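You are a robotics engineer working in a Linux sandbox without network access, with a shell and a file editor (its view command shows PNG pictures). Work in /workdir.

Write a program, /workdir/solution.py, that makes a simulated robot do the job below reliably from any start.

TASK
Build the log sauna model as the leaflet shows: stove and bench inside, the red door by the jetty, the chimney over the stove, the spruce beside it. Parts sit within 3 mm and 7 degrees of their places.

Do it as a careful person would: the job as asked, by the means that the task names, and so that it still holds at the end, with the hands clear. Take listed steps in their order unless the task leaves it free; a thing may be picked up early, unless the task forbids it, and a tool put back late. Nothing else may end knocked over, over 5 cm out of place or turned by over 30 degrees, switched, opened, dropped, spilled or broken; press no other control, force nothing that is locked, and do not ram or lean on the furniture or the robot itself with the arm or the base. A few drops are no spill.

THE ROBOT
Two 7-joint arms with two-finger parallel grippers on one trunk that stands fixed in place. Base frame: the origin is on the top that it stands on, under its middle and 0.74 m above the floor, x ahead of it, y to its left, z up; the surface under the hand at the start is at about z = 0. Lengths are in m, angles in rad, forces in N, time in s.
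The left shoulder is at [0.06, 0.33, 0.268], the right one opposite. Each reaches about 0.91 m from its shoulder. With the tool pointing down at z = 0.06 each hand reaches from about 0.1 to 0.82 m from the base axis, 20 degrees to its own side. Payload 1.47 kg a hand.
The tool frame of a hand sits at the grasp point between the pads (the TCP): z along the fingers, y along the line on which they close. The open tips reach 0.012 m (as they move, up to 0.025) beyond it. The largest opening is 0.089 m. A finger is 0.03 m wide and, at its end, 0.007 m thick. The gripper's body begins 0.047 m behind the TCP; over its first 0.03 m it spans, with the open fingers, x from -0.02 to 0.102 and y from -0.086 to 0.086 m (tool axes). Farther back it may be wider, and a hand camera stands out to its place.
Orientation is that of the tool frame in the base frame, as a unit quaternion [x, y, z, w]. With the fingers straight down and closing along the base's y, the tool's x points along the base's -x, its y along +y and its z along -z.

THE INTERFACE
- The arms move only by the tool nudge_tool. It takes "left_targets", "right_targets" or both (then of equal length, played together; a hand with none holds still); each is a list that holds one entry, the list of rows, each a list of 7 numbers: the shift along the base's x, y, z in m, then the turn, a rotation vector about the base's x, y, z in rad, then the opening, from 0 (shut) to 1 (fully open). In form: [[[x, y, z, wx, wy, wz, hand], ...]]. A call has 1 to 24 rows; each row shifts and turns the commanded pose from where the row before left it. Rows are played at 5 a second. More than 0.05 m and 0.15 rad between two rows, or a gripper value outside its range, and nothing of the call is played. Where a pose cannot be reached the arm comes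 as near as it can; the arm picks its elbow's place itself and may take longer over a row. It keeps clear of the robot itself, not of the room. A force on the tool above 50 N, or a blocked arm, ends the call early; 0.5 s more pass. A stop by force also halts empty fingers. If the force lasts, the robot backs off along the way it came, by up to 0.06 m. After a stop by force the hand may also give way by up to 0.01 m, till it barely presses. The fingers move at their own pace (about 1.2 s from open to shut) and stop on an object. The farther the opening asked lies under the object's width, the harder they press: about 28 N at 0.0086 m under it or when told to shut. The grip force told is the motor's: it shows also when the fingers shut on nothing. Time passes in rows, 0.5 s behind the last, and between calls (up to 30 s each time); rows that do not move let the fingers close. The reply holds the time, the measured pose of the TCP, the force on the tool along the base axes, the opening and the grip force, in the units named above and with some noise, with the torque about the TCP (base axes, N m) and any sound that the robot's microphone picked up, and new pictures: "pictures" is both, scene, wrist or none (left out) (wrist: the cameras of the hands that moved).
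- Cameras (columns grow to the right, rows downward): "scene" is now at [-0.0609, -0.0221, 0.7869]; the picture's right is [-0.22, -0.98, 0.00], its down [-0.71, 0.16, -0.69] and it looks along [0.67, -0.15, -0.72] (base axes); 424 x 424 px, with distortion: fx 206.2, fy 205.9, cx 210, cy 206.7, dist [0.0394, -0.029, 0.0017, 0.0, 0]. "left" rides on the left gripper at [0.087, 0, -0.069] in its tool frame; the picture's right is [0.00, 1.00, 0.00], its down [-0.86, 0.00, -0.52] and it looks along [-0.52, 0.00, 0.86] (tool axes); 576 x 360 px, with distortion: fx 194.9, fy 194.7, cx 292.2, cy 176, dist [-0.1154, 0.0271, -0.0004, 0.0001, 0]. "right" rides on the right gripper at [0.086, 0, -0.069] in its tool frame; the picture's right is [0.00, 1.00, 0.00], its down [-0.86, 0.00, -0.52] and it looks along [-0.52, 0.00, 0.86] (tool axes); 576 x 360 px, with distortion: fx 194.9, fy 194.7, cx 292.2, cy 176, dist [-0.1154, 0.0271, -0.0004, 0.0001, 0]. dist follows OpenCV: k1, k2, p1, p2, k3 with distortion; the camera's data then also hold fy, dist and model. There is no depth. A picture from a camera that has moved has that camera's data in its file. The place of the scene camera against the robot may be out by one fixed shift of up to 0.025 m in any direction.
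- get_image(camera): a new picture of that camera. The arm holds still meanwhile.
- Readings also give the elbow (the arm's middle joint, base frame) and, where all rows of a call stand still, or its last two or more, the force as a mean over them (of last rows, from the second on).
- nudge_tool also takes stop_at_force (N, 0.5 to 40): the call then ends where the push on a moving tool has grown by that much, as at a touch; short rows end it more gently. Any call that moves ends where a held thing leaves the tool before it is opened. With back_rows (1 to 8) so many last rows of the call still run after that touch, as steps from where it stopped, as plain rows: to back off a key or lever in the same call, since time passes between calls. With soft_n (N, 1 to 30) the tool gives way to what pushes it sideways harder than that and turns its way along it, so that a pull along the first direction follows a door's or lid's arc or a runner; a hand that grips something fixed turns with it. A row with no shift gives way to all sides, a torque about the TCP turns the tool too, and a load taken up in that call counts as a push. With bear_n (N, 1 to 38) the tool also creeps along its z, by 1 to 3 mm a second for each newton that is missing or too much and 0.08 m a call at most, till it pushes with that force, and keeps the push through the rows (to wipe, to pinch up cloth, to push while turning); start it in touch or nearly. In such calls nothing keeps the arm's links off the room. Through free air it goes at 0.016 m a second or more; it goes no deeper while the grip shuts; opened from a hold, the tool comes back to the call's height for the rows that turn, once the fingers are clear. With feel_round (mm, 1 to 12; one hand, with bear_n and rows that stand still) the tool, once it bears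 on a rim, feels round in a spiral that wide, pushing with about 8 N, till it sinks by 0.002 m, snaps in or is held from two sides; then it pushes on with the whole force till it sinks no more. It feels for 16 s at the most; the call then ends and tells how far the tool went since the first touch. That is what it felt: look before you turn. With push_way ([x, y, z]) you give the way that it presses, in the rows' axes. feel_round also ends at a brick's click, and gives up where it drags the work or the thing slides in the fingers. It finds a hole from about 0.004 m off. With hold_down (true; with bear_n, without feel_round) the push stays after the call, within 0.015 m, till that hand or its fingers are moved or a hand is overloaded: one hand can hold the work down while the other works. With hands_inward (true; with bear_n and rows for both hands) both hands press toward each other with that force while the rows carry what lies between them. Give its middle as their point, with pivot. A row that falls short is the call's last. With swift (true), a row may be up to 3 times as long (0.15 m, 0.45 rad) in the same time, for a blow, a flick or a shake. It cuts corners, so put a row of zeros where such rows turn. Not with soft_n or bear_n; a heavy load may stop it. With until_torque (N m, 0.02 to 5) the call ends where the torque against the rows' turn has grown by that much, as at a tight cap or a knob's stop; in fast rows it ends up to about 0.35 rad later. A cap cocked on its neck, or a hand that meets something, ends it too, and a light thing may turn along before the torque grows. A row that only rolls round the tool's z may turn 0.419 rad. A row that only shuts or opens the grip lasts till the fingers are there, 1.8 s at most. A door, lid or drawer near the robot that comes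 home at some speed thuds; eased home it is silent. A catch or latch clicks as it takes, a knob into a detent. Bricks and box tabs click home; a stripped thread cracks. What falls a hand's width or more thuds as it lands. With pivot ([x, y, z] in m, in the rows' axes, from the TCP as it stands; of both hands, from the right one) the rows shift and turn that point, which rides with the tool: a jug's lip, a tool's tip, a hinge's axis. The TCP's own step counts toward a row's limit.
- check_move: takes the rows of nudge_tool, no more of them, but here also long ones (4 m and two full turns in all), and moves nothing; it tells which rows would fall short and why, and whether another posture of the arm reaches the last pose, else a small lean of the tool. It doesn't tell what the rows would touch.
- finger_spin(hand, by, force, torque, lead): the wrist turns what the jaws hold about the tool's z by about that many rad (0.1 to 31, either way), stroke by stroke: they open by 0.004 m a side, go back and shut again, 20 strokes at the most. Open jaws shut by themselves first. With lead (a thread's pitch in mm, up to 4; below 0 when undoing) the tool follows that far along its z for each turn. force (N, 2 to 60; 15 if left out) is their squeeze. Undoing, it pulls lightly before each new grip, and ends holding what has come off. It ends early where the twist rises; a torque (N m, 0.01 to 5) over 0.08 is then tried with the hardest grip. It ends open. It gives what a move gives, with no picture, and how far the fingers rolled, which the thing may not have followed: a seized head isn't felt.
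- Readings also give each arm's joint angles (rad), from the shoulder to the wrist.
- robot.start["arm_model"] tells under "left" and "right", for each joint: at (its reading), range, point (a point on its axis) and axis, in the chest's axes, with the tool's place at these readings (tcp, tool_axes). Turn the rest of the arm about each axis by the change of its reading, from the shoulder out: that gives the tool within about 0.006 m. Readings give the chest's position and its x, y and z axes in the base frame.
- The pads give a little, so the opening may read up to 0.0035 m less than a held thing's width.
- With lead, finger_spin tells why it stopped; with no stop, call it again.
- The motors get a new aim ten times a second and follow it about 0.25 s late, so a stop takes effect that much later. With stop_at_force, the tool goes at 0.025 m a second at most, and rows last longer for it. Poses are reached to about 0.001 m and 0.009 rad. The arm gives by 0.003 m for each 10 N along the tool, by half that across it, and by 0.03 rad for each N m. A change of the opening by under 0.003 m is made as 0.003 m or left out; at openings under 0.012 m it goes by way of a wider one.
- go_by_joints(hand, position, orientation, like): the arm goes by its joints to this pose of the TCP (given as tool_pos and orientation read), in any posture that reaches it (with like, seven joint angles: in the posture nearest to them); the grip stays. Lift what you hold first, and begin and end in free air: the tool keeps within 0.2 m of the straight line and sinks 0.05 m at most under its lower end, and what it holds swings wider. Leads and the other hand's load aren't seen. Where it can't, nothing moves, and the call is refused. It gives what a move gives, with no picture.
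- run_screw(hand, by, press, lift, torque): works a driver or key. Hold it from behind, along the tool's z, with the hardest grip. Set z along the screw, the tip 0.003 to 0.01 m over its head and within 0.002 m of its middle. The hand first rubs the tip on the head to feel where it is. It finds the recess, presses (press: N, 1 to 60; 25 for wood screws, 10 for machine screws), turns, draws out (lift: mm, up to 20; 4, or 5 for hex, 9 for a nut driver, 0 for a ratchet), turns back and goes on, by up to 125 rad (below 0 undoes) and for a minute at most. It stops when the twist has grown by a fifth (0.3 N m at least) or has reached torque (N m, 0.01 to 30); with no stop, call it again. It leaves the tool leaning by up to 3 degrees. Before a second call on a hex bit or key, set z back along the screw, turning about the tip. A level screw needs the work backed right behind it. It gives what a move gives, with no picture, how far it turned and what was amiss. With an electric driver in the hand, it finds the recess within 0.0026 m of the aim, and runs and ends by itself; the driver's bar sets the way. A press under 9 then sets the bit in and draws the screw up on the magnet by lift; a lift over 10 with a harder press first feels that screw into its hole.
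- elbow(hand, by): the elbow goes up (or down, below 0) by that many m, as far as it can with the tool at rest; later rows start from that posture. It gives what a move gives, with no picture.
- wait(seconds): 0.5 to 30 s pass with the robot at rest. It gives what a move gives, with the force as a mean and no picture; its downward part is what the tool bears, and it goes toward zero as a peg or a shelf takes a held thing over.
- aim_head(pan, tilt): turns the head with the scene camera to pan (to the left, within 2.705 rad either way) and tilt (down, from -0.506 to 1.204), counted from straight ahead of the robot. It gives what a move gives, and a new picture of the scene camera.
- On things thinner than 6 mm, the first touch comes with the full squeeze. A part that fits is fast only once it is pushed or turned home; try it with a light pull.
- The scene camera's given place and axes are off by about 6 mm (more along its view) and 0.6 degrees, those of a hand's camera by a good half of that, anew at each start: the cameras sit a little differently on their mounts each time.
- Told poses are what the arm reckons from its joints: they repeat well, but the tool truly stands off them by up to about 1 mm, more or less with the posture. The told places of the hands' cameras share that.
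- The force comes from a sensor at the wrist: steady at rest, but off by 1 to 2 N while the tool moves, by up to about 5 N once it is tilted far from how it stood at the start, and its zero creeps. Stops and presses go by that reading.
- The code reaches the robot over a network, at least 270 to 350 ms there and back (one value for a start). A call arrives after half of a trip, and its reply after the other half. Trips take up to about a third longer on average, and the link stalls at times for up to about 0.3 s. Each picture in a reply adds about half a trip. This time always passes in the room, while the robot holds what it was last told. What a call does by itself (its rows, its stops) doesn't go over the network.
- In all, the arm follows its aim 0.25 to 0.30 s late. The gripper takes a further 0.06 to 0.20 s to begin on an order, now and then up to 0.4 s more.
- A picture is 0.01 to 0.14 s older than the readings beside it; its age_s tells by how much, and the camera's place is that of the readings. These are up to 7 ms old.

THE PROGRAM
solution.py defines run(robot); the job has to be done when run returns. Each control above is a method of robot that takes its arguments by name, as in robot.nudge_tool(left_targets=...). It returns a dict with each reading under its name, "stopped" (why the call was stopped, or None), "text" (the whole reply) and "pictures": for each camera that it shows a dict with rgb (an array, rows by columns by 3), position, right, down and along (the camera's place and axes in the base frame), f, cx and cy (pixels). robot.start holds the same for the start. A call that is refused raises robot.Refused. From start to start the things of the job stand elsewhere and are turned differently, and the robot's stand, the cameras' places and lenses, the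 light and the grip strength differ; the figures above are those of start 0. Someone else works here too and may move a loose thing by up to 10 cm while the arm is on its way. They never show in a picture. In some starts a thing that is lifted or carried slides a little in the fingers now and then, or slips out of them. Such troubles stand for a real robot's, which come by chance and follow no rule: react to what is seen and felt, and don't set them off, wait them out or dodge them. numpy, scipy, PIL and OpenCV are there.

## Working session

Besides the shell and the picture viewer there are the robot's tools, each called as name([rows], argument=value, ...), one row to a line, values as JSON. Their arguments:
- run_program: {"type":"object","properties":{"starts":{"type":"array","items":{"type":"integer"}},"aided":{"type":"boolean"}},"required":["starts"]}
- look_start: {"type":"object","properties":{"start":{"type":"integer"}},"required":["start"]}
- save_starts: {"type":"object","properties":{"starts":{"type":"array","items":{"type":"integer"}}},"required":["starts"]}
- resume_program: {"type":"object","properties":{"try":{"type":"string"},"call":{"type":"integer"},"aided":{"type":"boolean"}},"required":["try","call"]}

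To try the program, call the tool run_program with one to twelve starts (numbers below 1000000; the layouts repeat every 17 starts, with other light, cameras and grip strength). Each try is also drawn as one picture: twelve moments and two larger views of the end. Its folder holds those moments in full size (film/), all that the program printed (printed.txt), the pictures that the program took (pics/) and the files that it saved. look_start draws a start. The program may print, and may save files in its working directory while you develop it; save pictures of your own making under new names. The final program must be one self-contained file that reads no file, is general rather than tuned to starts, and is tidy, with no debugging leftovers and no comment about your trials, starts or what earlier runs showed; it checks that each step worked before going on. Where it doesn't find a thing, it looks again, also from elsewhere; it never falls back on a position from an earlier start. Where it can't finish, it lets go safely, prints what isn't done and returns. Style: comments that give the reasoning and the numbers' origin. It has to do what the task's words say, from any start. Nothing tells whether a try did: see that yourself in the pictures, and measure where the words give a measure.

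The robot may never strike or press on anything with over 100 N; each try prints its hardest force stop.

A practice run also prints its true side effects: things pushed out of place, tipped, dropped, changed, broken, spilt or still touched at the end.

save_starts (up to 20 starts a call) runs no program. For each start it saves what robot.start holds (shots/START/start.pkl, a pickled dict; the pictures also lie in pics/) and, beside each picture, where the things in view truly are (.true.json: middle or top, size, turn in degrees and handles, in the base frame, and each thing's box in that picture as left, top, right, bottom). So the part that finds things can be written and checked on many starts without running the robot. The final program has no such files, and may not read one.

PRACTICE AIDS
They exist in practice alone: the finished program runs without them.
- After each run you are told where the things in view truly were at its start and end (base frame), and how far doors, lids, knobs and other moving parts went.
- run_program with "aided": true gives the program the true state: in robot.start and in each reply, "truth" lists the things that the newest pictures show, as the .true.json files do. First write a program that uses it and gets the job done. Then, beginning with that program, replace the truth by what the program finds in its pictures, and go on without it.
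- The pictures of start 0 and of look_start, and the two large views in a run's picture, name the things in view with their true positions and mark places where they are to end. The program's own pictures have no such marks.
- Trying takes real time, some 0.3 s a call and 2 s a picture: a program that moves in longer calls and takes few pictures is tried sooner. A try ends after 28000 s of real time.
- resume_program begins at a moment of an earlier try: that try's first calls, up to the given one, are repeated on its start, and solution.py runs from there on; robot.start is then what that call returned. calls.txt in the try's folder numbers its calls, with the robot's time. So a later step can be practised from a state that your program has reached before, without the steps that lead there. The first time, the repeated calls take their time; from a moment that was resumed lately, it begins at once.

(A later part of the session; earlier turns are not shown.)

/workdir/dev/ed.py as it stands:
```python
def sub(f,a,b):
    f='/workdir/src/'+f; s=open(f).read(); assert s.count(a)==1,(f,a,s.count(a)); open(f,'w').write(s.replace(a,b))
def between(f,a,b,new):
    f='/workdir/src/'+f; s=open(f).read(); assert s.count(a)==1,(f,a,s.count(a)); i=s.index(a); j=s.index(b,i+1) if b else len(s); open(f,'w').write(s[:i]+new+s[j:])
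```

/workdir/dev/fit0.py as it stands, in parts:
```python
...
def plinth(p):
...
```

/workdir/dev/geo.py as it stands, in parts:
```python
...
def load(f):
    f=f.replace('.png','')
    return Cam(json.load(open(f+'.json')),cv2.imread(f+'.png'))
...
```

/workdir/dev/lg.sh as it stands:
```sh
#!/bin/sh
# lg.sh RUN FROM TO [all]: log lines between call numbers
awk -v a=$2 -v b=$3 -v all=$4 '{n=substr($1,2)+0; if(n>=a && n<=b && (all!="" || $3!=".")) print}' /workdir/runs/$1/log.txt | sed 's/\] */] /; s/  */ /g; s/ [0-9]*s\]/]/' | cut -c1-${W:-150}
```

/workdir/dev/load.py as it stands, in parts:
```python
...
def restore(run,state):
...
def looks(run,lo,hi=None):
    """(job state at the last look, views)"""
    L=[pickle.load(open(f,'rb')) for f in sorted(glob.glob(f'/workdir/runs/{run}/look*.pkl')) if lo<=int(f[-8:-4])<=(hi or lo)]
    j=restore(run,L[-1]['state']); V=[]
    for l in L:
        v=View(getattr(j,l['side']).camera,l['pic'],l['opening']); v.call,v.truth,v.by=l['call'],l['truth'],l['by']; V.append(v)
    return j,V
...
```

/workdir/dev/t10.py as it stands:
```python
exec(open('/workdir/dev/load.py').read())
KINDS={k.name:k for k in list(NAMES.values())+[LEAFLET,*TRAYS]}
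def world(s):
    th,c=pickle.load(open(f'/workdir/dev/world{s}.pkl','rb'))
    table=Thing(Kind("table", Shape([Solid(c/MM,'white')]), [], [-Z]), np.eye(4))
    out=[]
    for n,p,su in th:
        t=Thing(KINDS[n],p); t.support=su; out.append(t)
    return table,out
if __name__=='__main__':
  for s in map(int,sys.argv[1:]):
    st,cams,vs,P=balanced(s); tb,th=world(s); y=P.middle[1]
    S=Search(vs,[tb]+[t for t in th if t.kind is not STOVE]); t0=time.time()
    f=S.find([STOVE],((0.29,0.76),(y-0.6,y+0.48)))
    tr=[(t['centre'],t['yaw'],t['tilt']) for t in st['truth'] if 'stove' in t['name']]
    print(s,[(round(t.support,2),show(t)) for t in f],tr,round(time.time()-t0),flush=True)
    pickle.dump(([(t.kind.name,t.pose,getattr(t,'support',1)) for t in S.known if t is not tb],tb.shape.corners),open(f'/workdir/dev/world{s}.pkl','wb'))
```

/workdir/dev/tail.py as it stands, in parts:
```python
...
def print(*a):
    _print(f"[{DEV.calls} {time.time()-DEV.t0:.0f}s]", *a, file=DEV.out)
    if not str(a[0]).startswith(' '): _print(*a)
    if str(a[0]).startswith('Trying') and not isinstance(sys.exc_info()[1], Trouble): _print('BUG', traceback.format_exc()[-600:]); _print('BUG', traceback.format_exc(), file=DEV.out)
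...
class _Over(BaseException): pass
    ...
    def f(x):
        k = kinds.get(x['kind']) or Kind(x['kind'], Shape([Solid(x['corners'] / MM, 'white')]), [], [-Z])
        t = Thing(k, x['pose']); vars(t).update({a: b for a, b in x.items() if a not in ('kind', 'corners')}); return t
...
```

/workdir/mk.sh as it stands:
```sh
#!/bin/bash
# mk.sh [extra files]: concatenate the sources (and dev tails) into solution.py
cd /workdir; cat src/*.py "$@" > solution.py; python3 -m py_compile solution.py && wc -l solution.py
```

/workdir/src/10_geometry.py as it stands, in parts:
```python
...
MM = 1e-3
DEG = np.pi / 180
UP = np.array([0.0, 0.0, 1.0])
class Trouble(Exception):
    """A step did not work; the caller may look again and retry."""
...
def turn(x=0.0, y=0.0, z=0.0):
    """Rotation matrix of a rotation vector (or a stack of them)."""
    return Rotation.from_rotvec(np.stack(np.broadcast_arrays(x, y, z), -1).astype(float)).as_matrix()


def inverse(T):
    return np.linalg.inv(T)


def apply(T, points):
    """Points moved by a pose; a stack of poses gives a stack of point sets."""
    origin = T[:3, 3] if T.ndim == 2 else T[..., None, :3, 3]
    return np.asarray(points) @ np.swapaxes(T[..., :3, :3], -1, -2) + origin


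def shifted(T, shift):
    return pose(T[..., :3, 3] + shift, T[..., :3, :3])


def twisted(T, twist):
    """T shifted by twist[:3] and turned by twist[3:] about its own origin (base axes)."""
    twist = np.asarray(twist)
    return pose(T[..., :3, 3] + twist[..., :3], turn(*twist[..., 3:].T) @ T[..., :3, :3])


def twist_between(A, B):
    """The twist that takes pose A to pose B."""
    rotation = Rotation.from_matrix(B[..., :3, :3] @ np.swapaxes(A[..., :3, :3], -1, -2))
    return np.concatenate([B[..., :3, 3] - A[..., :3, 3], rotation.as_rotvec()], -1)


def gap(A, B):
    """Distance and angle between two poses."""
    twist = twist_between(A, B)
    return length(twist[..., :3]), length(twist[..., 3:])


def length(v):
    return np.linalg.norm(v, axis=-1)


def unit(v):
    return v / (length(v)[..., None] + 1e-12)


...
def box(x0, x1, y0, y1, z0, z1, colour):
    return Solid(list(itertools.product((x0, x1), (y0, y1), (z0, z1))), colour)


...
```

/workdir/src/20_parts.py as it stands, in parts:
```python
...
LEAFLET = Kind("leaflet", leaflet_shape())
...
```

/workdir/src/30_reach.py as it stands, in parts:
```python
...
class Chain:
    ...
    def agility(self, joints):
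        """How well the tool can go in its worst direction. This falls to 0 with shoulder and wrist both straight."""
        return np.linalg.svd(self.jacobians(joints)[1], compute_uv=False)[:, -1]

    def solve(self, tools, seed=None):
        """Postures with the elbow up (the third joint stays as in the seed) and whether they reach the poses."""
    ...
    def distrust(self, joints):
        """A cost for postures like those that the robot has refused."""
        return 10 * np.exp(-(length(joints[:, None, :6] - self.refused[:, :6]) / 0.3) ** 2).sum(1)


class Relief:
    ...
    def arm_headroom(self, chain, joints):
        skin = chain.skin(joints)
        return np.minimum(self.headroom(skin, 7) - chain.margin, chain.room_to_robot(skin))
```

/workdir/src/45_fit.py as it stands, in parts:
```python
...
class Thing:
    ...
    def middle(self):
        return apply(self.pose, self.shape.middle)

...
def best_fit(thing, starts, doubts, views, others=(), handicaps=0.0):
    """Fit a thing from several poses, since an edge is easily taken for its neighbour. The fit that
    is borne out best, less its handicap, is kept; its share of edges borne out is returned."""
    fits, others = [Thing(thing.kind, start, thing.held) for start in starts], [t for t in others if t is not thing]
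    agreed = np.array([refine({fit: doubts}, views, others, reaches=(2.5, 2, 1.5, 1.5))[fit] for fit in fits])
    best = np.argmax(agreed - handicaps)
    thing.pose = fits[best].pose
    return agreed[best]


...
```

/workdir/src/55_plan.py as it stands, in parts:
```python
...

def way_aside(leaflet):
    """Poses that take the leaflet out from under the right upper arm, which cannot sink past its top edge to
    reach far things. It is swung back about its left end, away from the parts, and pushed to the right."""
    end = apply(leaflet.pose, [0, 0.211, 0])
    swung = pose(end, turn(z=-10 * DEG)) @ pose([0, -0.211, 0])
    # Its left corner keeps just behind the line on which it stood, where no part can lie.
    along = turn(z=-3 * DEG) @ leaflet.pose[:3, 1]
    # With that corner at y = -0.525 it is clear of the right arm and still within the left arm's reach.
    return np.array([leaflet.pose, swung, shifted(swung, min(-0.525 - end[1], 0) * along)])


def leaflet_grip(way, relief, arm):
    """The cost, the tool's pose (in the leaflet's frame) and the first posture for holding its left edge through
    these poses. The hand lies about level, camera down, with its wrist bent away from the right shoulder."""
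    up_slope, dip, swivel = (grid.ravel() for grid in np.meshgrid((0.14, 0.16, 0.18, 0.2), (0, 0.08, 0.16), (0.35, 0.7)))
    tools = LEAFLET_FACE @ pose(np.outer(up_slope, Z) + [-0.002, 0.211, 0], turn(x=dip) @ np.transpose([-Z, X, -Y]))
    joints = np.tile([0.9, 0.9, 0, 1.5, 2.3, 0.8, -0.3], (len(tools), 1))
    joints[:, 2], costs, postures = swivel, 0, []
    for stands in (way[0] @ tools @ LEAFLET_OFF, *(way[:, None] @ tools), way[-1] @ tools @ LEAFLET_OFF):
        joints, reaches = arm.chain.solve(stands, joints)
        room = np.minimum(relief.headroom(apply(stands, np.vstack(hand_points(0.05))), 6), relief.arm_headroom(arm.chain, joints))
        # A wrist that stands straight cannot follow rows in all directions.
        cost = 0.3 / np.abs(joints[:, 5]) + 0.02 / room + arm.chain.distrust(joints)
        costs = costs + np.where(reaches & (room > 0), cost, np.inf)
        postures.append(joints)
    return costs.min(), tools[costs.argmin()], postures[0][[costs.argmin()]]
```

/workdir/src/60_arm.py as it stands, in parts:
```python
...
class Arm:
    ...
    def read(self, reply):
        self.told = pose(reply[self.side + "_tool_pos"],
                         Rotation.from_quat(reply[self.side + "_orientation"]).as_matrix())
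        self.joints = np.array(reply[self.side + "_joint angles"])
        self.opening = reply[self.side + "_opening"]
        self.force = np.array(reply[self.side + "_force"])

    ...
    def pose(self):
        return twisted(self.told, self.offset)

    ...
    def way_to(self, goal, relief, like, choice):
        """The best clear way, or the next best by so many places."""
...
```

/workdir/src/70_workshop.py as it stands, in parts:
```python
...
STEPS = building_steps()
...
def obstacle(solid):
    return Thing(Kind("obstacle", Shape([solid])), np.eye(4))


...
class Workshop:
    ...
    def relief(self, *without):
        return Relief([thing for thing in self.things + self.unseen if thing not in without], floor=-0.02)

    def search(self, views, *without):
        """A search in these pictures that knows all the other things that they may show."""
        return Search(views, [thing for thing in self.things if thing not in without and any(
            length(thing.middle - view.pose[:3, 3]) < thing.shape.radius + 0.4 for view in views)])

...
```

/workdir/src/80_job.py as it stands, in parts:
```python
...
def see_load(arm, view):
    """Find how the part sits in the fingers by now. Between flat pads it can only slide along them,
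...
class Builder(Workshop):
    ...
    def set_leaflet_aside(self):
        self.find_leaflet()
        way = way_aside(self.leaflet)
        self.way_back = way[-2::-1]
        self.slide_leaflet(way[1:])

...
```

View /workdir/v/a.png

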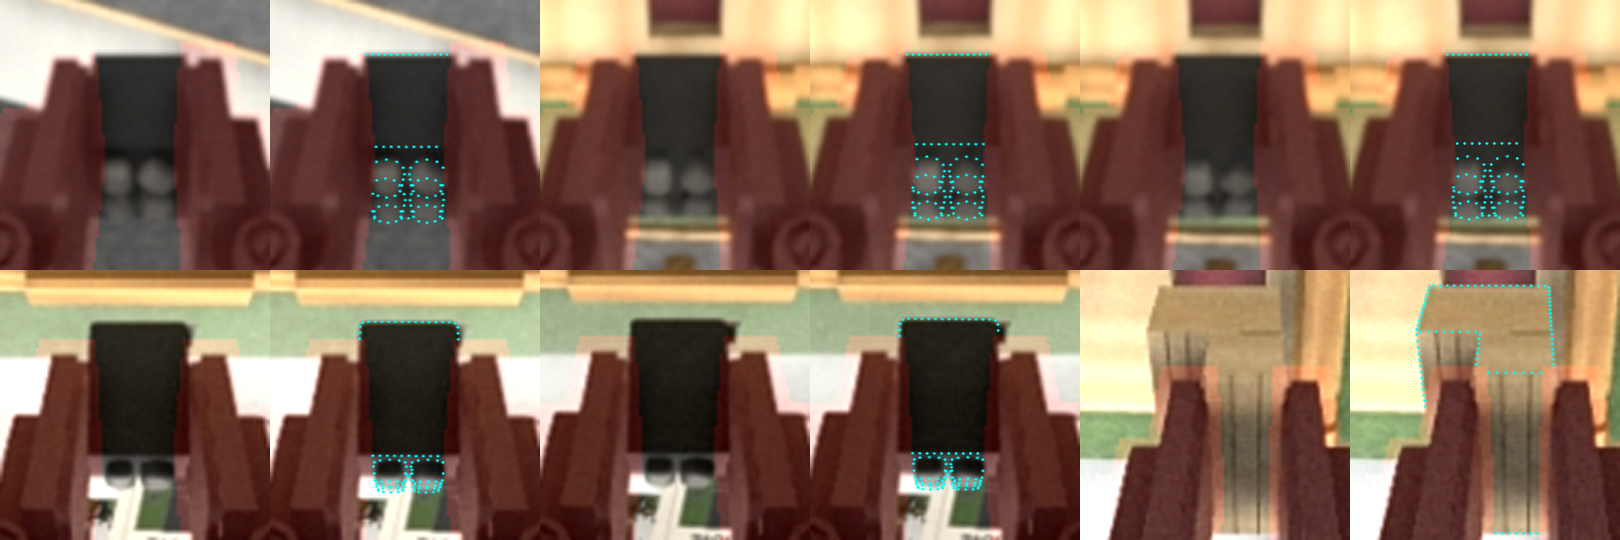

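```bash
cd /workdir && cat > /tmp/e.py <<'EOF'
exec(open('/workdir/dev/ed.py').read())
sub('45_fit.py','''    best = np.argmax(agreed - handicaps)
''','''    # A fit that has strayed far from its start has most likely slid along the line of sight.
    strayed = np.array([length(twist_between(start, fit.pose) / doubts) for start, fit in zip(starts, fits)])
    best = np.argmax(agreed - handicaps - 0.012 * np.minimum(strayed, 3) ** 2)
''')
EOF
python3 /tmp/e.py; cat > dev/t9.py <<'EOF'
__name__='x'; exec(open('/workdir/dev/t10.py').read())
import io,contextlib,re
# replay see_load on all saved looks and list those that differ from the logged result
for run in sorted(glob.glob('/workdir/runs/02[14]_start*')):
    run=os.path.basename(run); log=open(f'/workdir/runs/{run}/log.txt').read()
    for m in re.finditer(r'\[(\d+) \d+s\]\s+load ([0-9.]+) \[(.*?)\]',log):
        c=int(m.group(1)); old=np.array(m.group(3).split(),float)
        if np.abs(old[:3]).max()<1.0 and np.abs(old[3:]).max()<15: continue
        j,V=looks(run,c); a=getattr(j,'left' if j.left.load and V[0].camera is j.left.camera else 'right')
        b=a.load.pose
        with contextlib.redirect_stdout(io.StringIO()) as o:
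            try: see_load(a,V[0])
            except Trouble: pass
        new=twist_between(b,a.load.pose)*1000
        print(run[1:],c,a.load.kind.name,m.group(2),old[[0,2,4]],'->' ,(o.getvalue().splitlines()[-1].split()[1],new[[0,2,4]].round(1)) if np.abs(new-old)[:3].max()>0.3 else 'same', (unit(-a.pose[2,:3]*[1,0,1]))[[0,2]].round(1))
EOF
OMP_NUM_THREADS=1 python3 dev/t9.py | sed 's/array//; s/  */ /g'
```

```text
21_start36 180 stove 0.31 [-0.8 0.5 25.3] -> same [0.5 0.9]
21_start36 247 bench 0.85 [ 2. -1.5 13.1] -> ('0.77', ([ 0.7, -0.5, 7.2])) [0.3 1. ]
21_start36 512 gable 1.0 [-1. 0.3 1.9] -> same [0. 1.]
21_start36 609 spruce 0.7 [ -2.4 1.1 -15.8] -> same [0.3 1. ]
21_start37 521 spruce 0.69 [ -2.3 1.2 -17.6] -> same [0.3 1. ]
21_start38 560 gable 0.98 [-0.6 2.1 8. ] -> same [0. 1.]
21_start38 564 gable 0.92 [ 0.5 -2. -4.3] -> same [0. 1.]
21_start38 740 spruce 0.69 [-1.4 0.5 -9. ] -> same [0.3 1. ]
21_start38 763 spruce 0.59 [ -1. 0.7 -39.2] -> same [0.3 1. ]
21_start40 232 long log 0.95 [-0. 2.7 -1.3] -> same [0. 1.]
21_start40 254 short log 0.88 [0.2 2.5 0.2] -> same [0. 1.]
21_start40 341 gable 0.96 [ 0.6 5.2 10.9] -> same [0. 1.]
21_start40 423 spruce 0.8 [-0.6 0.1 -4.9] -> same [0. 1.]
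21_start41 91 stove 0.7 [ -0.3 -0.3 -56.2] -> same [0. 1.]
21_start41 382 long log 0.97 [0.1 1.4 3. ] -> same [0. 1.]
21_start41 494 spruce 0.73 [-2.1 1.6 -9.6] -> same [0.3 1. ]
21_start41 520 spruce 0.75 [-0.5 0.3 12.5] -> same [-0. 1.]
21_start41 543 spruce 0.95 [ 0.5 -0.2 15.1] -> same [-0.8 0.5]
24_start42 223 short log 0.81 [ 1. -2.1 -2.3] -> same [-0.2 1. ]
24_start42 510 spruce 0.77 [ -1.1 -0.1 -11.6] -> same [0.3 1. ]
24_start44 139 stove 0.9 [-1.6 1.9 1.4] -> same [-0.7 0.7]
24_start44 332 short log 0.79 [ 0.1 0.1 19.7] -> same [0. 1.]
24_start44 562 spruce 0.64 [-1.2 0.2 -9.6] -> same [0.3 1. ]
24_start45 365 gable 0.93 [-1.8 -0. 17.3] -> ('0.85', ([-0. , 0. , 0.2])) [0. 1.]
24_start45 386 gable 0.86 [ 0.3 2.4 19.8] -> ('0.81', ([ 0.2, -0. , -0. ])) [0. 1.]
24_start45 447 spruce 0.64 [-0.6 0.3 10.1] -> same [-0. 1.]
24_start45 479 spruce 0.62 [ 1. -1. -13.3] -> same [0.6 0.8]
24_start45 504 spruce 0.71 [-1. 0.9 -9. ] -> same [0.3 1. ]
24_start47 85 stove 0.58 [-1.3 1.7 -7.7] -> ('0.54', ([ -0.5, 0.6, -11.2])) [0. 1.]
24_start47 378 gable 1.0 [-0.4 1.6 6.2] -> ('0.95', ([ 0. , 0.1, 11.5])) [-0. 1.]
24_start47 387 gable 0.94 [0.5 4.6 1.2] -> same [0. 1.]
24_start47 471 spruce 0.62 [ -3. 1.7 -16.4] -> same [0.3 1. ]
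24_start49 188 bench 0.87 [-0.3 4.1 -0.9] -> same [-0. 1.]
24_start49 313 short log 0.77 [-1. -1.9 -3. ] -> same [0.5 0.9]
24_start49 319 short log 0.88 [ 1.3 2.3 -11. ] -> same [0.5 0.9]
24_start49 509 door log 0.91 [ -2.1 1.7 -18.7] -> same [-0.9 0.5]
24_start49 642 spruce 0.71 [ -1.1 0.4 -10.4] -> same [0.3 1. ]
```

```bash
cd /workdir && f(){ W=170 dev/lg.sh $1 $2 $3 $4 | sed 's/  */ /g' | cut -c1-130 | grep -E "load|short|let go|pushed"; echo; }; f 021_start36 238 262; f 024_start45 358 400; f 024_start47 372 400; f 024_start44 130 155; f 024_start49 310 330
```

```text
[242] load 0.98 [-0.7 -0. 0.5 -2.3 5.6 1.7] 43.9
[247] load 0.85 [ 2. 0. -1.5 -2.1 13.1 2.4] 43.9
[251] short 0.6 [ 0.9 -0.8 0.6 -1.3 1.7 -2. ] [-0.2 0.2 0.3]
[255] let go 0.93 [-0.6 0.1 -0. 2.9 3.5 3.2]

[362] load 1.0 [0. 0. 0.2 1.4 3.8 0. ] 14.0
[365] load 0.93 [-1.8 -0. -0. 0.6 17.3 -0.9] 14.0
[369] short 0.4 [ 0.7 -0.1 0.4 -1.1 -0.5 2.6] [-0.3 0.8 2.8]
[373] let go 0.88 [ -0.3 -0.4 -0.4 -18.9 8.3 -3.4]
[383] load 1.0 [-0.2 0.1 0.4 1.5 1.3 0.7] 14.0
[386] load 0.86 [ 0.3 -0. 2.4 -0.1 19.8 0.1] 14.0
[390] short -0.8 [-0.3 0. -0.8 -5.8 -4.3 -0.3] [ 0. -0.2 -0.4]
[394] let go 0.98 [-0.3 -0. 0.4 6. 5. 2.4]

[378] load 1.0 [-0.4 -0. 1.6 0.3 6.2 1.1] 13.9
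[381] load 0.84 [-0.3 0.1 0.5 2. -5.4 -0.8] 13.9
[385] short 4.5 [0.5 0. 4.5 1.7 4.9 3.9] [ 0.5 -0.3 0.3]
[387] load 0.94 [ 0.5 -0.1 4.6 -0.5 1.2 -1.3] 13.9
[391] short -0.8 [ 0.4 0.3 -0.8 -1. 2.7 -4.2] [ 0. -0.4 0.7]
[395] let go 0.98 [ 0. -0.1 0.9 1.5 -5.9 2.5]

[139] load 0.9 [-1.6 0.1 1.9 0.7 1.4 0.4] 21.9
[145] load 0.67 [ 0. 0.1 0.1 1. 1.7 -0.5] 21.9
[149] short 6.9 [ 0.8 -0.2 6.9 4.1 -6.7 3. ] [-0.2 -0.8 -0.5]
[150] pushed -0.3 [-0. 0.3 -0.3 -0.5 -5.2 3.3] [1.6 0. 1.4]
[154] let go 0.73 [ 1. -0.1 -0.5 0.8 13.9 -6.4]

[313] load 0.77 [-1. 0. -1.9 -1. -3. -1.6] 14.0
[317] short 4.0 [ 0.5 -0.4 4. 0.3 -5.1 2.8] [-0.2 0.2 -0.2]
[319] load 0.88 [ 1.3 -0. 2.3 0. -11. 0.3] 14.0
[323] short -0.7 [-0.6 0.5 -0.7 1.5 -2.1 2.7] [-0.1 -0.1 2. ]
[327] let go 0.95 [-0. -0. 0.1 3.6 1.6 -1.2]
```

```bash
cd /workdir && cat > /tmp/e.py <<'EOF'
exec(open('/workdir/dev/ed.py').read())
between('45_fit.py','''    # A fit that has strayed far''','''    thing.pose = fits[best].pose''','''    best = np.argmax(agreed - handicaps)
''')
EOF
python3 /tmp/e.py; cat > dev/t9.py <<'EOF'
__name__='x'; exec(open('/workdir/dev/t10.py').read())
runs=['021_start34','020_start35','021_start36','021_start37','021_start38','020_start39','021_start40','021_start41','024_start42','020_start43','024_start44','024_start45','020_start46','024_start47','024_start48','024_start49','019_start33']
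rng=np.random.default_rng(0)
for run in runs:
    n=int(sorted(glob.glob(f'/workdir/runs/{run}/state*'))[1][-8:-4]); j=restore(run,n)
    j.leaflet=next(t for t in j.fixtures if t.kind is LEAFLET); y=j.plinth.middle[1]
    j.unseen=[obstacle(box(100, 850, y / MM + 560, 1000, 0, 100, "white"))]
    R=j.relief(j.leaflet); p0=j.leaflet.pose; o=[]
    if 'slide_leaflet' in open(f'/workdir/runs/{run}/log.txt').read(): 
        print(run,'(leaflet was shifted)',end=' ')
        l=[pickle.load(open(f,'rb'))['state'] for f in sorted(glob.glob(f'/workdir/runs/{run}/look*'))[:25]]
        p0=next(x['pose'] for s in l for x in s['fixtures'] if x['kind']=='leaflet')
    else: print(run,end=' ')
    for k in range(6):
        j.leaflet.pose=twisted(p0,np.r_[rng.normal(size=2)*0.012*(k>0),0,0,0,rng.normal()*0.04*(k>0)])
        w=way_aside(j.leaflet); o.append((leaflet_grip(w,R,j.left)[0],leaflet_grip(w[::-1],R,j.left)[0]))
    print(p0[:2,3],'plinth y %.2f'%y,np.round(o,1).T.tolist())
EOF
OMP_NUM_THREADS=1 python3 dev/t9.py
```

```text
021_start34 [ 0.329 -0.181] plinth y -0.16 [[inf, inf, inf, inf, inf, inf], [inf, inf, inf, inf, inf, inf]]
020_start35 (leaflet was shifted) [ 0.328 -0.528] plinth y -0.46 [[4.4, 3.9, 4.0, 5.0, 5.1, 4.2], [4.4, 3.9, 4.0, 5.0, 5.1, 4.2]]
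021_start36 (leaflet was shifted) [ 0.348 -0.524] plinth y -0.44 [[3.7, 3.4, 3.4, 3.8, 3.3, 4.2], [3.7, 3.4, 3.4, 3.8, 3.3, 4.2]]
021_start37 [ 0.336 -0.183] plinth y -0.15 [[inf, 8.1, inf, inf, inf, inf], [inf, 8.1, inf, inf, inf, inf]]
021_start38 (leaflet was shifted) [ 0.34  -0.487] plinth y -0.46 [[4.3, 4.6, 4.6, 4.4, 5.0, 3.5], [4.3, 4.6, 4.6, 4.4, 5.0, 3.5]]
020_start39 [ 0.335 -0.127] plinth y -0.10 [[inf, inf, inf, inf, inf, inf], [inf, inf, inf, inf, inf, inf]]
021_start40 [ 0.33  -0.401] plinth y -0.36 [[4.3, 4.2, 3.8, 3.8, 4.0, 5.6], [4.3, 4.2, 3.8, 3.8, 4.0, 5.6]]
021_start41 [0.326 0.099] plinth y 0.13 [[4.1, 4.5, 3.9, 2.9, 5.8, 3.5], [4.0, 4.2, 3.8, 2.9, 5.0, 3.5]]
024_start42 (leaflet was shifted) [ 0.343 -0.535] plinth y -0.44 [[3.9, 4.0, 4.0, 4.0, 3.7, 5.2], [3.9, 4.0, 4.0, 4.0, 3.7, 5.2]]
020_start43 [ 0.323 -0.204] plinth y -0.15 [[inf, 54.8, inf, inf, 8.6, 6.5], [inf, 54.9, inf, inf, 8.6, 6.5]]
024_start44 (leaflet was shifted) [ 0.332 -0.502] plinth y -0.49 [[4.3, 4.7, 5.8, 4.5, 3.8, 3.6], [4.3, 4.7, 5.8, 4.5, 3.8, 3.6]]
024_start45 [ 0.327 -0.168] plinth y -0.14 [[inf, inf, inf, inf, inf, inf], [inf, inf, inf, inf, inf, inf]]
020_start46 (leaflet was shifted) [ 0.326 -0.522] plinth y -0.46 [[4.5, 3.4, 4.9, 3.9, 4.8, inf], [4.5, 3.4, 4.9, 3.9, 4.8, inf]]
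024_start47 [ 0.328 -0.146] plinth y -0.15 [[inf, inf, inf, inf, inf, inf], [inf, inf, inf, inf, inf, inf]]
024_start48 [ 0.34  -0.446] plinth y -0.46 [[4.3, 4.0, 5.6, 4.5, 4.8, 4.3], [4.3, 4.0, 5.6, 4.5, 4.8, 4.3]]
024_start49 (leaflet was shifted) [ 0.331 -0.508] plinth y -0.46 [[4.3, 5.2, 4.3, 3.7, 4.4, 4.2], [4.3, 5.2, 4.3, 3.7, 4.4, 4.2]]
019_start33 (leaflet was shifted) [ 0.341 -0.491] plinth y -0.45 [[4.0, 4.6, 4.4, 3.8, 3.5, 7.9], [4.0, 4.6, 4.4, 3.8, 3.5, 7.9]]
```

```bash
cd /workdir && cat > /tmp/e.py <<'EOF'
exec(open('/workdir/dev/ed.py').read())
between('55_plan.py','def way_aside(','def leaflet_grip(','''def way_aside(leaflet, relief, arm):
    """Poses that take the leaflet out from under the right upper arm, which cannot sink past its top edge to reach far
    things (None: this arm cannot do it). It is swung back about its left end, away from the parts, and pushed right."""
    end = apply(leaflet.pose, [0, 0.211, 0])
    swung = pose(end, turn(z=-10 * DEG)) @ pose([0, -0.211, 0])
    # Its left corner keeps just behind the line on which it stood, where no part can lie.
    along = turn(z=-3 * DEG) @ leaflet.pose[:3, 1]
    # With that corner at y = -0.525 it is well clear of the right arm, and the left arm is near the end of its reach.
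    for y in (-0.525, -0.5, -0.475):
        way = np.array([leaflet.pose, swung, shifted(swung, min(y - end[1], 0) * along)])
        # The grip has to have some ease in hand, since the leaflet must also be got back.
        if leaflet_grip(way, relief, arm)[0] < 8:
            return way


''')
sub('55_plan.py','''        cost = 0.3 / np.abs(joints[:, 5]) + 0.02 / room + arm.chain.distrust(joints)''','''        cost = 0.3 / np.abs(joints[:, 5]) + 0.02 / room + 30 * np.maximum(0.8 - joints[:, 3], 0) + arm.chain.distrust(joints)''')
sub('55_plan.py','''        # A wrist that stands straight cannot follow rows in all directions.''','''        # A wrist or an elbow that stands straight cannot follow rows in all directions.''')
sub('80_job.py','''        way = way_aside(self.leaflet)
        self.way_back''','''        way = way_aside(self.leaflet, self.relief(self.leaflet), self.left)
        if way is None:
            raise Trouble("seen closely, the leaflet cannot be set aside")
        self.way_back''')
sub('80_job.py','''        way = way_aside(self.leaflet)
        if np.isinf(leaflet_grip(way, self.relief(self.leaflet), self.left)[0]):
''','''        way = way_aside(self.leaflet, self.relief(self.leaflet), self.left)
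        if way is None:
''')
EOF
python3 /tmp/e.py; cat > dev/t9.py <<'EOF'
__name__='x'; exec(open('/workdir/dev/t10.py').read())
import re
# replay every logged travel offline: is there a way, and how agile is it?
bad=0;n=0;t0=time.time()
for run in ('024_start42','024_start44','024_start45','024_start49','021_start38'):
    log=open(f'/workdir/runs/{run}/log.txt').read()
    lk=sorted(int(f[-8:-4]) for f in glob.glob(f'/workdir/runs/{run}/look*'))
    for k,c in enumerate(lk[:-1]):
        if not re.search(r'\[%d \d+s\]\s+load '%c,log): continue
        l=pickle.load(open(f'/workdir/runs/{run}/look{lk[k+1]:04d}.pkl','rb'))
        j,V=looks(run,c); j2=restore(run,l['state']); a=getattr(j,l['side']); b=getattr(j2,l['side'])
        if not (a.load and b.load) or gap(a.pose,b.pose)[0]<0.03: continue
        n+=1
        try:
            ends,way=a.way_to(b.pose,j.relief(),None,0); ag=a.chain.agility(way).min()
            if ag<0.045: print(run,c,'agility %.3f'%ag,way[0],way[-1],((ends[0]-a.pose)[:3,3]*1000).round(),((ends[1]-b.pose)[:3,3]*1000).round())
        except Trouble as e: print(run,c,e,a.joints,b.joints)
print(n,time.time()-t0)
j=restore('024_start48',106); j.leaflet=next(t for t in j.fixtures if t.kind is LEAFLET); j.unseen=[obstacle(box(100, 850, j.plinth.middle[1] / MM + 560, 1000, 0, 100, "white"))]
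print(way_aside(j.leaflet,j.relief(j.leaflet),j.left)[:,:3,3])
j,V=looks('024_start42',445); a=j.right; goal=shifted(j.plinth.pose@STEPS[14][1]@inverse(a.load.pose),0.05*UP)
try: ends,way=a.way_to(goal,j.relief(),None,0); print(a.joints,way[0],way[-1],a.chain.agility(way).min(),ends[0][:3,3],a.pose[:3,3])
except Trouble as e: print(e,a.joints,a.chain.solve(goal[None]),j.relief().arm_headroom(a.chain,a.chain.solve(goal[None])[0]))
EOF
OMP_NUM_THREADS=1 python3 dev/t9.py | sed 's/  */ /g'
```

```text
021_start38 680 agility 0.033 [ 0.087 -0.267 0.145 2.626 0.778 0.03 -0.742] [-0.019 -0.359 -0.129 2.72 0.699 -0.005 2.376] [ 0. 0. 148.] [ 0. 0. 27.]
95 9.551661252975464
[[ 0.34 -0.446 0. ]
 [ 0.293 -0.443 0. ]
 [ 0.292 -0.733 -0. ]]
[-0.761 1.037 -0.621 0.904 0.824 1.368 1.648] [-0.745 0.822 -0.621 0.953 0.719 1.506 1.699] [-0.164 0.479 -0.019 1.35 -0.101 1.556 -0.415] 0.053295509481175604 [ 0.448 -0.881 0.235] [ 0.465 -0.905 0.124]
```

```bash
cd /workdir && ./mk.sh dev/tail.py
```

```text
2524 solution.py
```

run_program(starts=[48,44,50,56,59,66], aided=true)

```text
start 48: the program ran to its end; ended at 1297 s after 596 calls; force stops 0; side effects: none; picture: runs/025_start48/film.png
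truly, at the start (base frame, m): sauna plinth middle [0.56, -0.459, 0.015], turned 92.0 degrees; model stove middle [0.595, -0.857, 0.027], turned -79.0 degrees; model sauna bench middle [0.681, -0.835, 0.025], turned 18.0 degrees; door log middle [0.67, -0.215, 0.019], turned 90.0 degrees; long log middle [0.626, -0.215, 0.019], turned 90.0 degrees; short log middle [0.653, -0.676, 0.019], turned 90.0 degrees; short log middle [0.607, -0.676, 0.019], turned 90.0 degrees; door log middle [0.582, -0.215, 0.019], turned 90.0 degrees; long log middle [0.538, -0.215, 0.019], turned 90.0 degrees; short log middle [0.561, -0.676, 0.019], turned 90.0 degrees; short log middle [0.515, -0.676, 0.019], turned 90.0 degrees; door log middle [0.494, -0.215, 0.019], turned 90.0 degrees; long log middle [0.45, -0.215, 0.019], turned 90.0 degrees; model gable middle [0.469, -0.676, 0.03], turned 90.0 degrees; model gable middle [0.421, -0.704, 0.03], turned -101.0 degrees; model roof middle [0.491, -0.876, 0.039], turned 92.0 degrees
truly, at the end (base frame, m): sauna plinth middle [0.56, -0.459, 0.015], turned 92.0 degrees; door log middle [0.585, -0.48, 0.071], turned 92.0 degrees; long log middle [0.501, -0.483, 0.031], turned 92.0 degrees; short log middle [0.545, -0.543, 0.061], turned -178.0 degrees; door log middle [0.585, -0.48, 0.031], turned 92.0 degrees; long log middle [0.501, -0.483, 0.071], turned 92.0 degrees; short log middle [0.54, -0.419, 0.061], turned -178.0 degrees; short log middle [0.546, -0.543, 0.041], turned -178.0 degrees; door log middle [0.585, -0.479, 0.051], turned 93.0 degrees; long log middle [0.501, -0.483, 0.051], turned 93.0 degrees; model gable middle [0.545, -0.544, 0.092], turned -178.0 degrees; model roof middle [0.542, -0.481, 0.101], turned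 92.0 degrees; model chimney middle [0.541, -0.446, 0.14], turned -177.0 degrees; model spruce middle [0.526, -0.368, 0.047], turned -177.0 degrees; sauna leaflet middle [0.236, -0.451, 0.133], turned 92.0 degrees; gable board middle [0.535, -0.765, 0.005], turned 90.0 degrees
Trying again, since the fingers did not get hold of the short log.
The sauna is built.
end: built 17 1667s cpu 143s rss 635

start 44: the program ran to its end; ended at 1218 s after 548 calls; force stops 0; side effects: none; picture: runs/025_start44/film.png
truly, at the start (base frame, m): sauna plinth middle [0.575, -0.485, 0.015], turned -172.0 degrees; model stove middle [0.703, -0.903, 0.011], turned 29.0 degrees; model sauna bench middle [0.666, -0.847, 0.025], turned 2.0 degrees; door log middle [0.67, -0.215, 0.019], turned 90.0 degrees; long log middle [0.626, -0.215, 0.019], turned 90.0 degrees; short log middle [0.68, -0.676, 0.019], turned 124.0 degrees; short log middle [0.607, -0.676, 0.019], turned 90.0 degrees; door log middle [0.582, -0.215, 0.019], turned 90.0 degrees; long log middle [0.538, -0.215, 0.019], turned 90.0 degrees; short log middle [0.561, -0.676, 0.019], turned 90.0 degrees; short log middle [0.515, -0.676, 0.019], turned 90.0 degrees; door log middle [0.494, -0.215, 0.019], turned 90.0 degrees; long log middle [0.45, -0.215, 0.019], turned 90.0 degrees; model gable middle [0.469, -0.676, 0.03], turned 90.0 degrees; model gable middle [0.395, -0.622, 0.03], turned 91.0 degrees; model roof middle [0.492, -0.896, 0.039], turned -122.0 degrees
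truly, at the end (base frame, m): sauna plinth middle [0.575, -0.485, 0.015], turned -172.0 degrees; door log middle [0.594, -0.458, 0.071], turned -172.0 degrees; long log middle [0.605, -0.541, 0.031], turned -172.0 degrees; short log middle [0.661, -0.491, 0.061], turned -82.0 degrees; short log middle [0.538, -0.508, 0.041], turned 98.0 degrees; door log middle [0.594, -0.459, 0.031], turned -172.0 degrees; long log middle [0.605, -0.541, 0.051], turned -172.0 degrees; short log middle [0.538, -0.508, 0.061], turned -82.0 degrees; short log middle [0.661, -0.491, 0.041], turned -82.0 degrees; door log middle [0.594, -0.458, 0.051], turned -172.0 degrees; long log middle [0.605, -0.541, 0.071], turned -172.0 degrees; model gable middle [0.539, -0.507, 0.092], turned 97.0 degrees; model roof middle [0.6, -0.499, 0.101], turned -173.0 degrees; model chimney middle [0.565, -0.503, 0.14], turned 8.0 degrees; model spruce middle [0.488, -0.527, 0.047], turned -82.0 degrees; sauna leaflet middle [0.225, -0.507, 0.133], turned 92.0 degrees
The sauna is built.
end: built 17 1561s cpu 141s rss 473

start 50: the program ran to its end; ended at 1711 s after 536 calls; force stops 0; side effects: none; picture: runs/025_start50/film.png
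truly, at the start (base frame, m): sauna plinth middle [0.54, -0.454, 0.015], turned 96.0 degrees; model stove middle [0.71, -0.886, 0.018], turned 175.0 degrees; model sauna bench middle [0.617, -0.771, 0.025], turned 67.0 degrees; door log middle [0.67, -0.215, 0.019], turned 90.0 degrees; long log middle [0.626, -0.215, 0.019], turned 90.0 degrees; short log middle [0.695, -0.716, 0.016], turned -61.0 degrees; short log middle [0.607, -0.676, 0.019], turned 90.0 degrees; door log middle [0.582, -0.215, 0.019], turned 90.0 degrees; long log middle [0.538, -0.215, 0.019], turned 90.0 degrees; short log middle [0.561, -0.676, 0.019], turned 90.0 degrees; short log middle [0.515, -0.676, 0.019], turned 90.0 degrees; door log middle [0.494, -0.215, 0.019], turned 90.0 degrees; long log middle [0.45, -0.215, 0.019], turned 90.0 degrees; model gable middle [0.469, -0.676, 0.03], turned 90.0 degrees; model gable middle [0.36, -0.689, 0.009], turned 85.0 degrees; model roof middle [0.391, -0.868, 0.035], turned 160.0 degrees
truly, at the end (base frame, m): sauna plinth middle [0.54, -0.454, 0.015], turned 96.0 degrees; model stove middle [0.227, -0.247, 0.011], turned 169.0 degrees; model sauna bench middle [0.617, -0.771, 0.025], turned 67.0 degrees; door log middle [0.67, -0.215, 0.019], turned 90.0 degrees; long log middle [0.626, -0.215, 0.019], turned 90.0 degrees; short log middle [0.695, -0.716, 0.016], turned -61.0 degrees; short log middle [0.607, -0.676, 0.019], turned 90.0 degrees; door log middle [0.582, -0.215, 0.019], turned 90.0 degrees; long log middle [0.538, -0.215, 0.019], turned 90.0 degrees; short log middle [0.561, -0.676, 0.019], turned 90.0 degrees; short log middle [0.515, -0.676, 0.019], turned 90.0 degrees; door log middle [0.494, -0.215, 0.019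], turned 90.0 degrees; long log middle [0.45, -0.215, 0.019], turned 90.0 degrees; model gable middle [0.469, -0.676, 0.03], turned 90.0 degrees; model gable middle [0.36, -0.689, 0.009], turned 85.0 degrees; model roof middle [0.391, -0.868, 0.035], turned 160.0 degrees
Trying again, since the stove has slipped out of the fingers.
Trying again, since no stove is to be seen.
Trying again, since no stove is to be seen.
Trying again, since no stove is to be seen.
Trying again, since no stove is to be seen.
Not in place: stove, bench, door log, long log, short log, short log, door log, long log, short log, short log, door log, long log, gable, gable, roof, chimney, spruce
end: built 0 2366s cpu 757s rss 579

start 56: the program ran to its end; ended at 1265 s after 574 calls; force stops 0; side effects: none; picture: runs/025_start56/film.png
truly, at the start (base frame, m): sauna plinth middle [0.55, -0.098, 0.015], turned 89.0 degrees; model stove middle [0.64, -0.545, 0.027], turned 90.0 degrees; model sauna bench middle [0.661, -0.489, 0.025], turned 160.0 degrees; door log middle [0.66, 0.142, 0.019], turned 92.0 degrees; long log middle [0.616, 0.14, 0.019], turned 92.0 degrees; short log middle [0.651, -0.376, 0.019], turned 79.0 degrees; short log middle [0.607, -0.326, 0.019], turned 90.0 degrees; door log middle [0.572, 0.138, 0.019], turned 92.0 degrees; long log middle [0.528, 0.137, 0.019], turned 92.0 degrees; short log middle [0.561, -0.326, 0.019], turned 90.0 degrees; short log middle [0.515, -0.326, 0.019], turned 90.0 degrees; door log middle [0.484, 0.135, 0.019], turned 92.0 degrees; long log middle [0.44, 0.133, 0.019], turned 92.0 degrees; model gable middle [0.469, -0.326, 0.03], turned 90.0 degrees; model gable middle [0.423, -0.326, 0.03],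 turned 90.0 degrees; model roof middle [0.467, -0.52, 0.039], turned 28.0 degrees
truly, at the end (base frame, m): sauna plinth middle [0.55, -0.098, 0.015], turned 89.0 degrees; door log middle [0.573, -0.122, 0.071], turned 88.0 degrees; long log middle [0.489, -0.119, 0.031], turned -91.0 degrees; short log middle [0.53, -0.182, 0.061], turned 178.0 degrees; door log middle [0.573, -0.121, 0.051], turned 89.0 degrees; long log middle [0.489, -0.119, 0.071], turned 88.0 degrees; short log middle [0.53, -0.182, 0.041], turned -2.0 degrees; door log middle [0.573, -0.121, 0.031], turned -91.0 degrees; long log middle [0.489, -0.118, 0.051], turned 89.0 degrees; model gable middle [0.529, -0.183, 0.092], turned 179.0 degrees; model roof middle [0.531, -0.121, 0.101], turned 89.0 degrees; model chimney middle [0.532, -0.087, 0.14], turned -1.0 degrees; model spruce middle [0.522, -0.005, 0.047], turned -91.0 degrees; junior t-shirt middle [0.31, 0.611, 0.039], its own corners (two of the hem, then the upper outer ends) [[0.315, 0.692, 0.006], [0.333, 0.616, 0.005], [0.212, 0.595, 0.005], [0.383, 0.672, 0.007]], the middle of its top edge [0.257, 0.519, 0.006], 17% lying open; shirt tub middle [0.3, 0.62, 0.045], turned 180.0 degrees
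Trying again, since the stove did not show where it had been seen.
The sauna is built.
end: built 17 1637s cpu 163s rss 396

start 59: the program ran to its end; ended at 1162 s after 534 calls; force stops 0; side effects: none; picture: runs/025_start59/film.png
truly, at the start (base frame, m): sauna plinth middle [0.558, -0.445, 0.015], turned -166.0 degrees; model stove middle [0.609, -0.948, 0.011], turned 85.0 degrees; model sauna bench middle [0.645, -0.841, 0.025], turned -25.0 degrees; door log middle [0.67, -0.215, 0.019], turned 90.0 degrees; long log middle [0.626, -0.215, 0.019], turned 90.0 degrees; short log middle [0.695, -0.741, 0.016], turned -63.0 degrees; short log middle [0.607, -0.676, 0.019], turned 90.0 degrees; door log middle [0.582, -0.215, 0.019], turned 90.0 degrees; long log middle [0.538, -0.215, 0.019], turned 90.0 degrees; short log middle [0.561, -0.676, 0.019], turned 90.0 degrees; short log middle [0.515, -0.676, 0.019], turned 90.0 degrees; door log middle [0.494, -0.215, 0.019], turned 90.0 degrees; long log middle [0.45, -0.215, 0.019], turned 90.0 degrees; model gable middle [0.469, -0.676, 0.03], turned 90.0 degrees; model gable middle [0.41, -0.649, 0.03], turned -112.0 degrees; model roof middle [0.477, -0.901, 0.035], turned 11.0 degrees
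truly, at the end (base frame, m): sauna plinth middle [0.558, -0.445, 0.015], turned -166.0 degrees; door log middle [0.573, -0.417, 0.071], turned -166.0 degrees; long log middle [0.594, -0.499, 0.031], turned -166.0 degrees; short log middle [0.523, -0.473, 0.061], turned 104.0 degrees; short log middle [0.644, -0.443, 0.041], turned 104.0 degrees; door log middle [0.573, -0.417, 0.031], turned -166.0 degrees; long log middle [0.594, -0.499, 0.071], turned -166.0 degrees; short log middle [0.523, -0.473, 0.041], turned -76.0 degrees; short log middle [0.644, -0.443, 0.061], turned -76.0 degrees; door log middle [0.573, -0.417, 0.051], turned -166.0 degrees; long log middle [0.593, -0.498, 0.051], turned 14.0 degrees; model gable middle [0.523, -0.473, 0.092], turned -76.0 degrees; model roof middle [0.584, -0.458, 0.101], turned -166.0 degrees; model chimney middle [0.55, -0.467, 0.14], turned 14.0 degrees; model spruce middle [0.475, -0.497, 0.047], turned -76.0 degrees; sauna leaflet middle [0.238, -0.536, 0.133], turned 88.0 degrees
The sauna is built.
end: built 17 1505s cpu 129s rss 379

start 66: the program ran to its end; ended at 1498 s after 683 calls; force stops 0; side effects: none; picture: runs/025_start66/film.png
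truly, at the start (base frame, m): sauna plinth middle [0.484, -0.459, 0.015], turned 90.0 degrees; model stove middle [0.602, -0.866, 0.027], turned -151.0 degrees; model sauna bench middle [0.728, -0.802, 0.012], turned 173.0 degrees; door log middle [0.69, -0.237, 0.018], turned -67.0 degrees; long log middle [0.626, -0.215, 0.019], turned 90.0 degrees; short log middle [0.665, -0.611, 0.019], turned 89.0 degrees; short log middle [0.607, -0.676, 0.019], turned 90.0 degrees; door log middle [0.582, -0.215, 0.019], turned 90.0 degrees; long log middle [0.538, -0.215, 0.019], turned 90.0 degrees; short log middle [0.561, -0.676, 0.019], turned 90.0 degrees; short log middle [0.515, -0.676, 0.019], turned 90.0 degrees; door log middle [0.494, -0.215, 0.019], turned 90.0 degrees; long log middle [0.45, -0.215, 0.019], turned 90.0 degrees; model gable middle [0.469, -0.676, 0.03], turned 90.0 degrees; model gable middle [0.423, -0.676, 0.03], turned 90.0 degrees; model roof middle [0.404, -0.868, 0.037], turned 33.0 degrees
truly, at the end (base frame, m): sauna plinth middle [0.484, -0.459, 0.015], turned 90.0 degrees; model stove middle [0.467, -0.446, 0.031], turned 0.0 degrees; model sauna bench middle [0.466, -0.514, 0.029], turned 90.0 degrees; door log middle [0.508, -0.481, 0.031], turned -90.0 degrees; long log middle [0.424, -0.48, 0.031], turned 90.0 degrees; short log middle [0.466, -0.543, 0.061], turned 179.0 degrees; short log middle [0.466, -0.542, 0.041], turned 0.0 degrees; door log middle [0.509, -0.481, 0.051], turned 90.0 degrees; long log middle [0.425, -0.48, 0.051], turned 90.0 degrees; short log middle [0.467, -0.419, 0.041], turned 0.0 degrees; short log middle [0.467, -0.419, 0.061], turned 179.0 degrees; door log middle [0.508, -0.481, 0.071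], turned 90.0 degrees; long log middle [0.425, -0.481, 0.071], turned 90.0 degrees; model gable middle [0.467, -0.543, 0.092], turned -180.0 degrees; model roof middle [0.467, -0.48, 0.101], turned 90.0 degrees; model chimney middle [0.466, -0.446, 0.14], turned 180.0 degrees
Trying again, since the short log has slipped out of the fingers.
Trying again, since the short log has slipped out of the fingers.
Trying again, since the gable has slipped out of the fingers.
The sauna is built.
end: built 17 1954s cpu 182s rss 391
```

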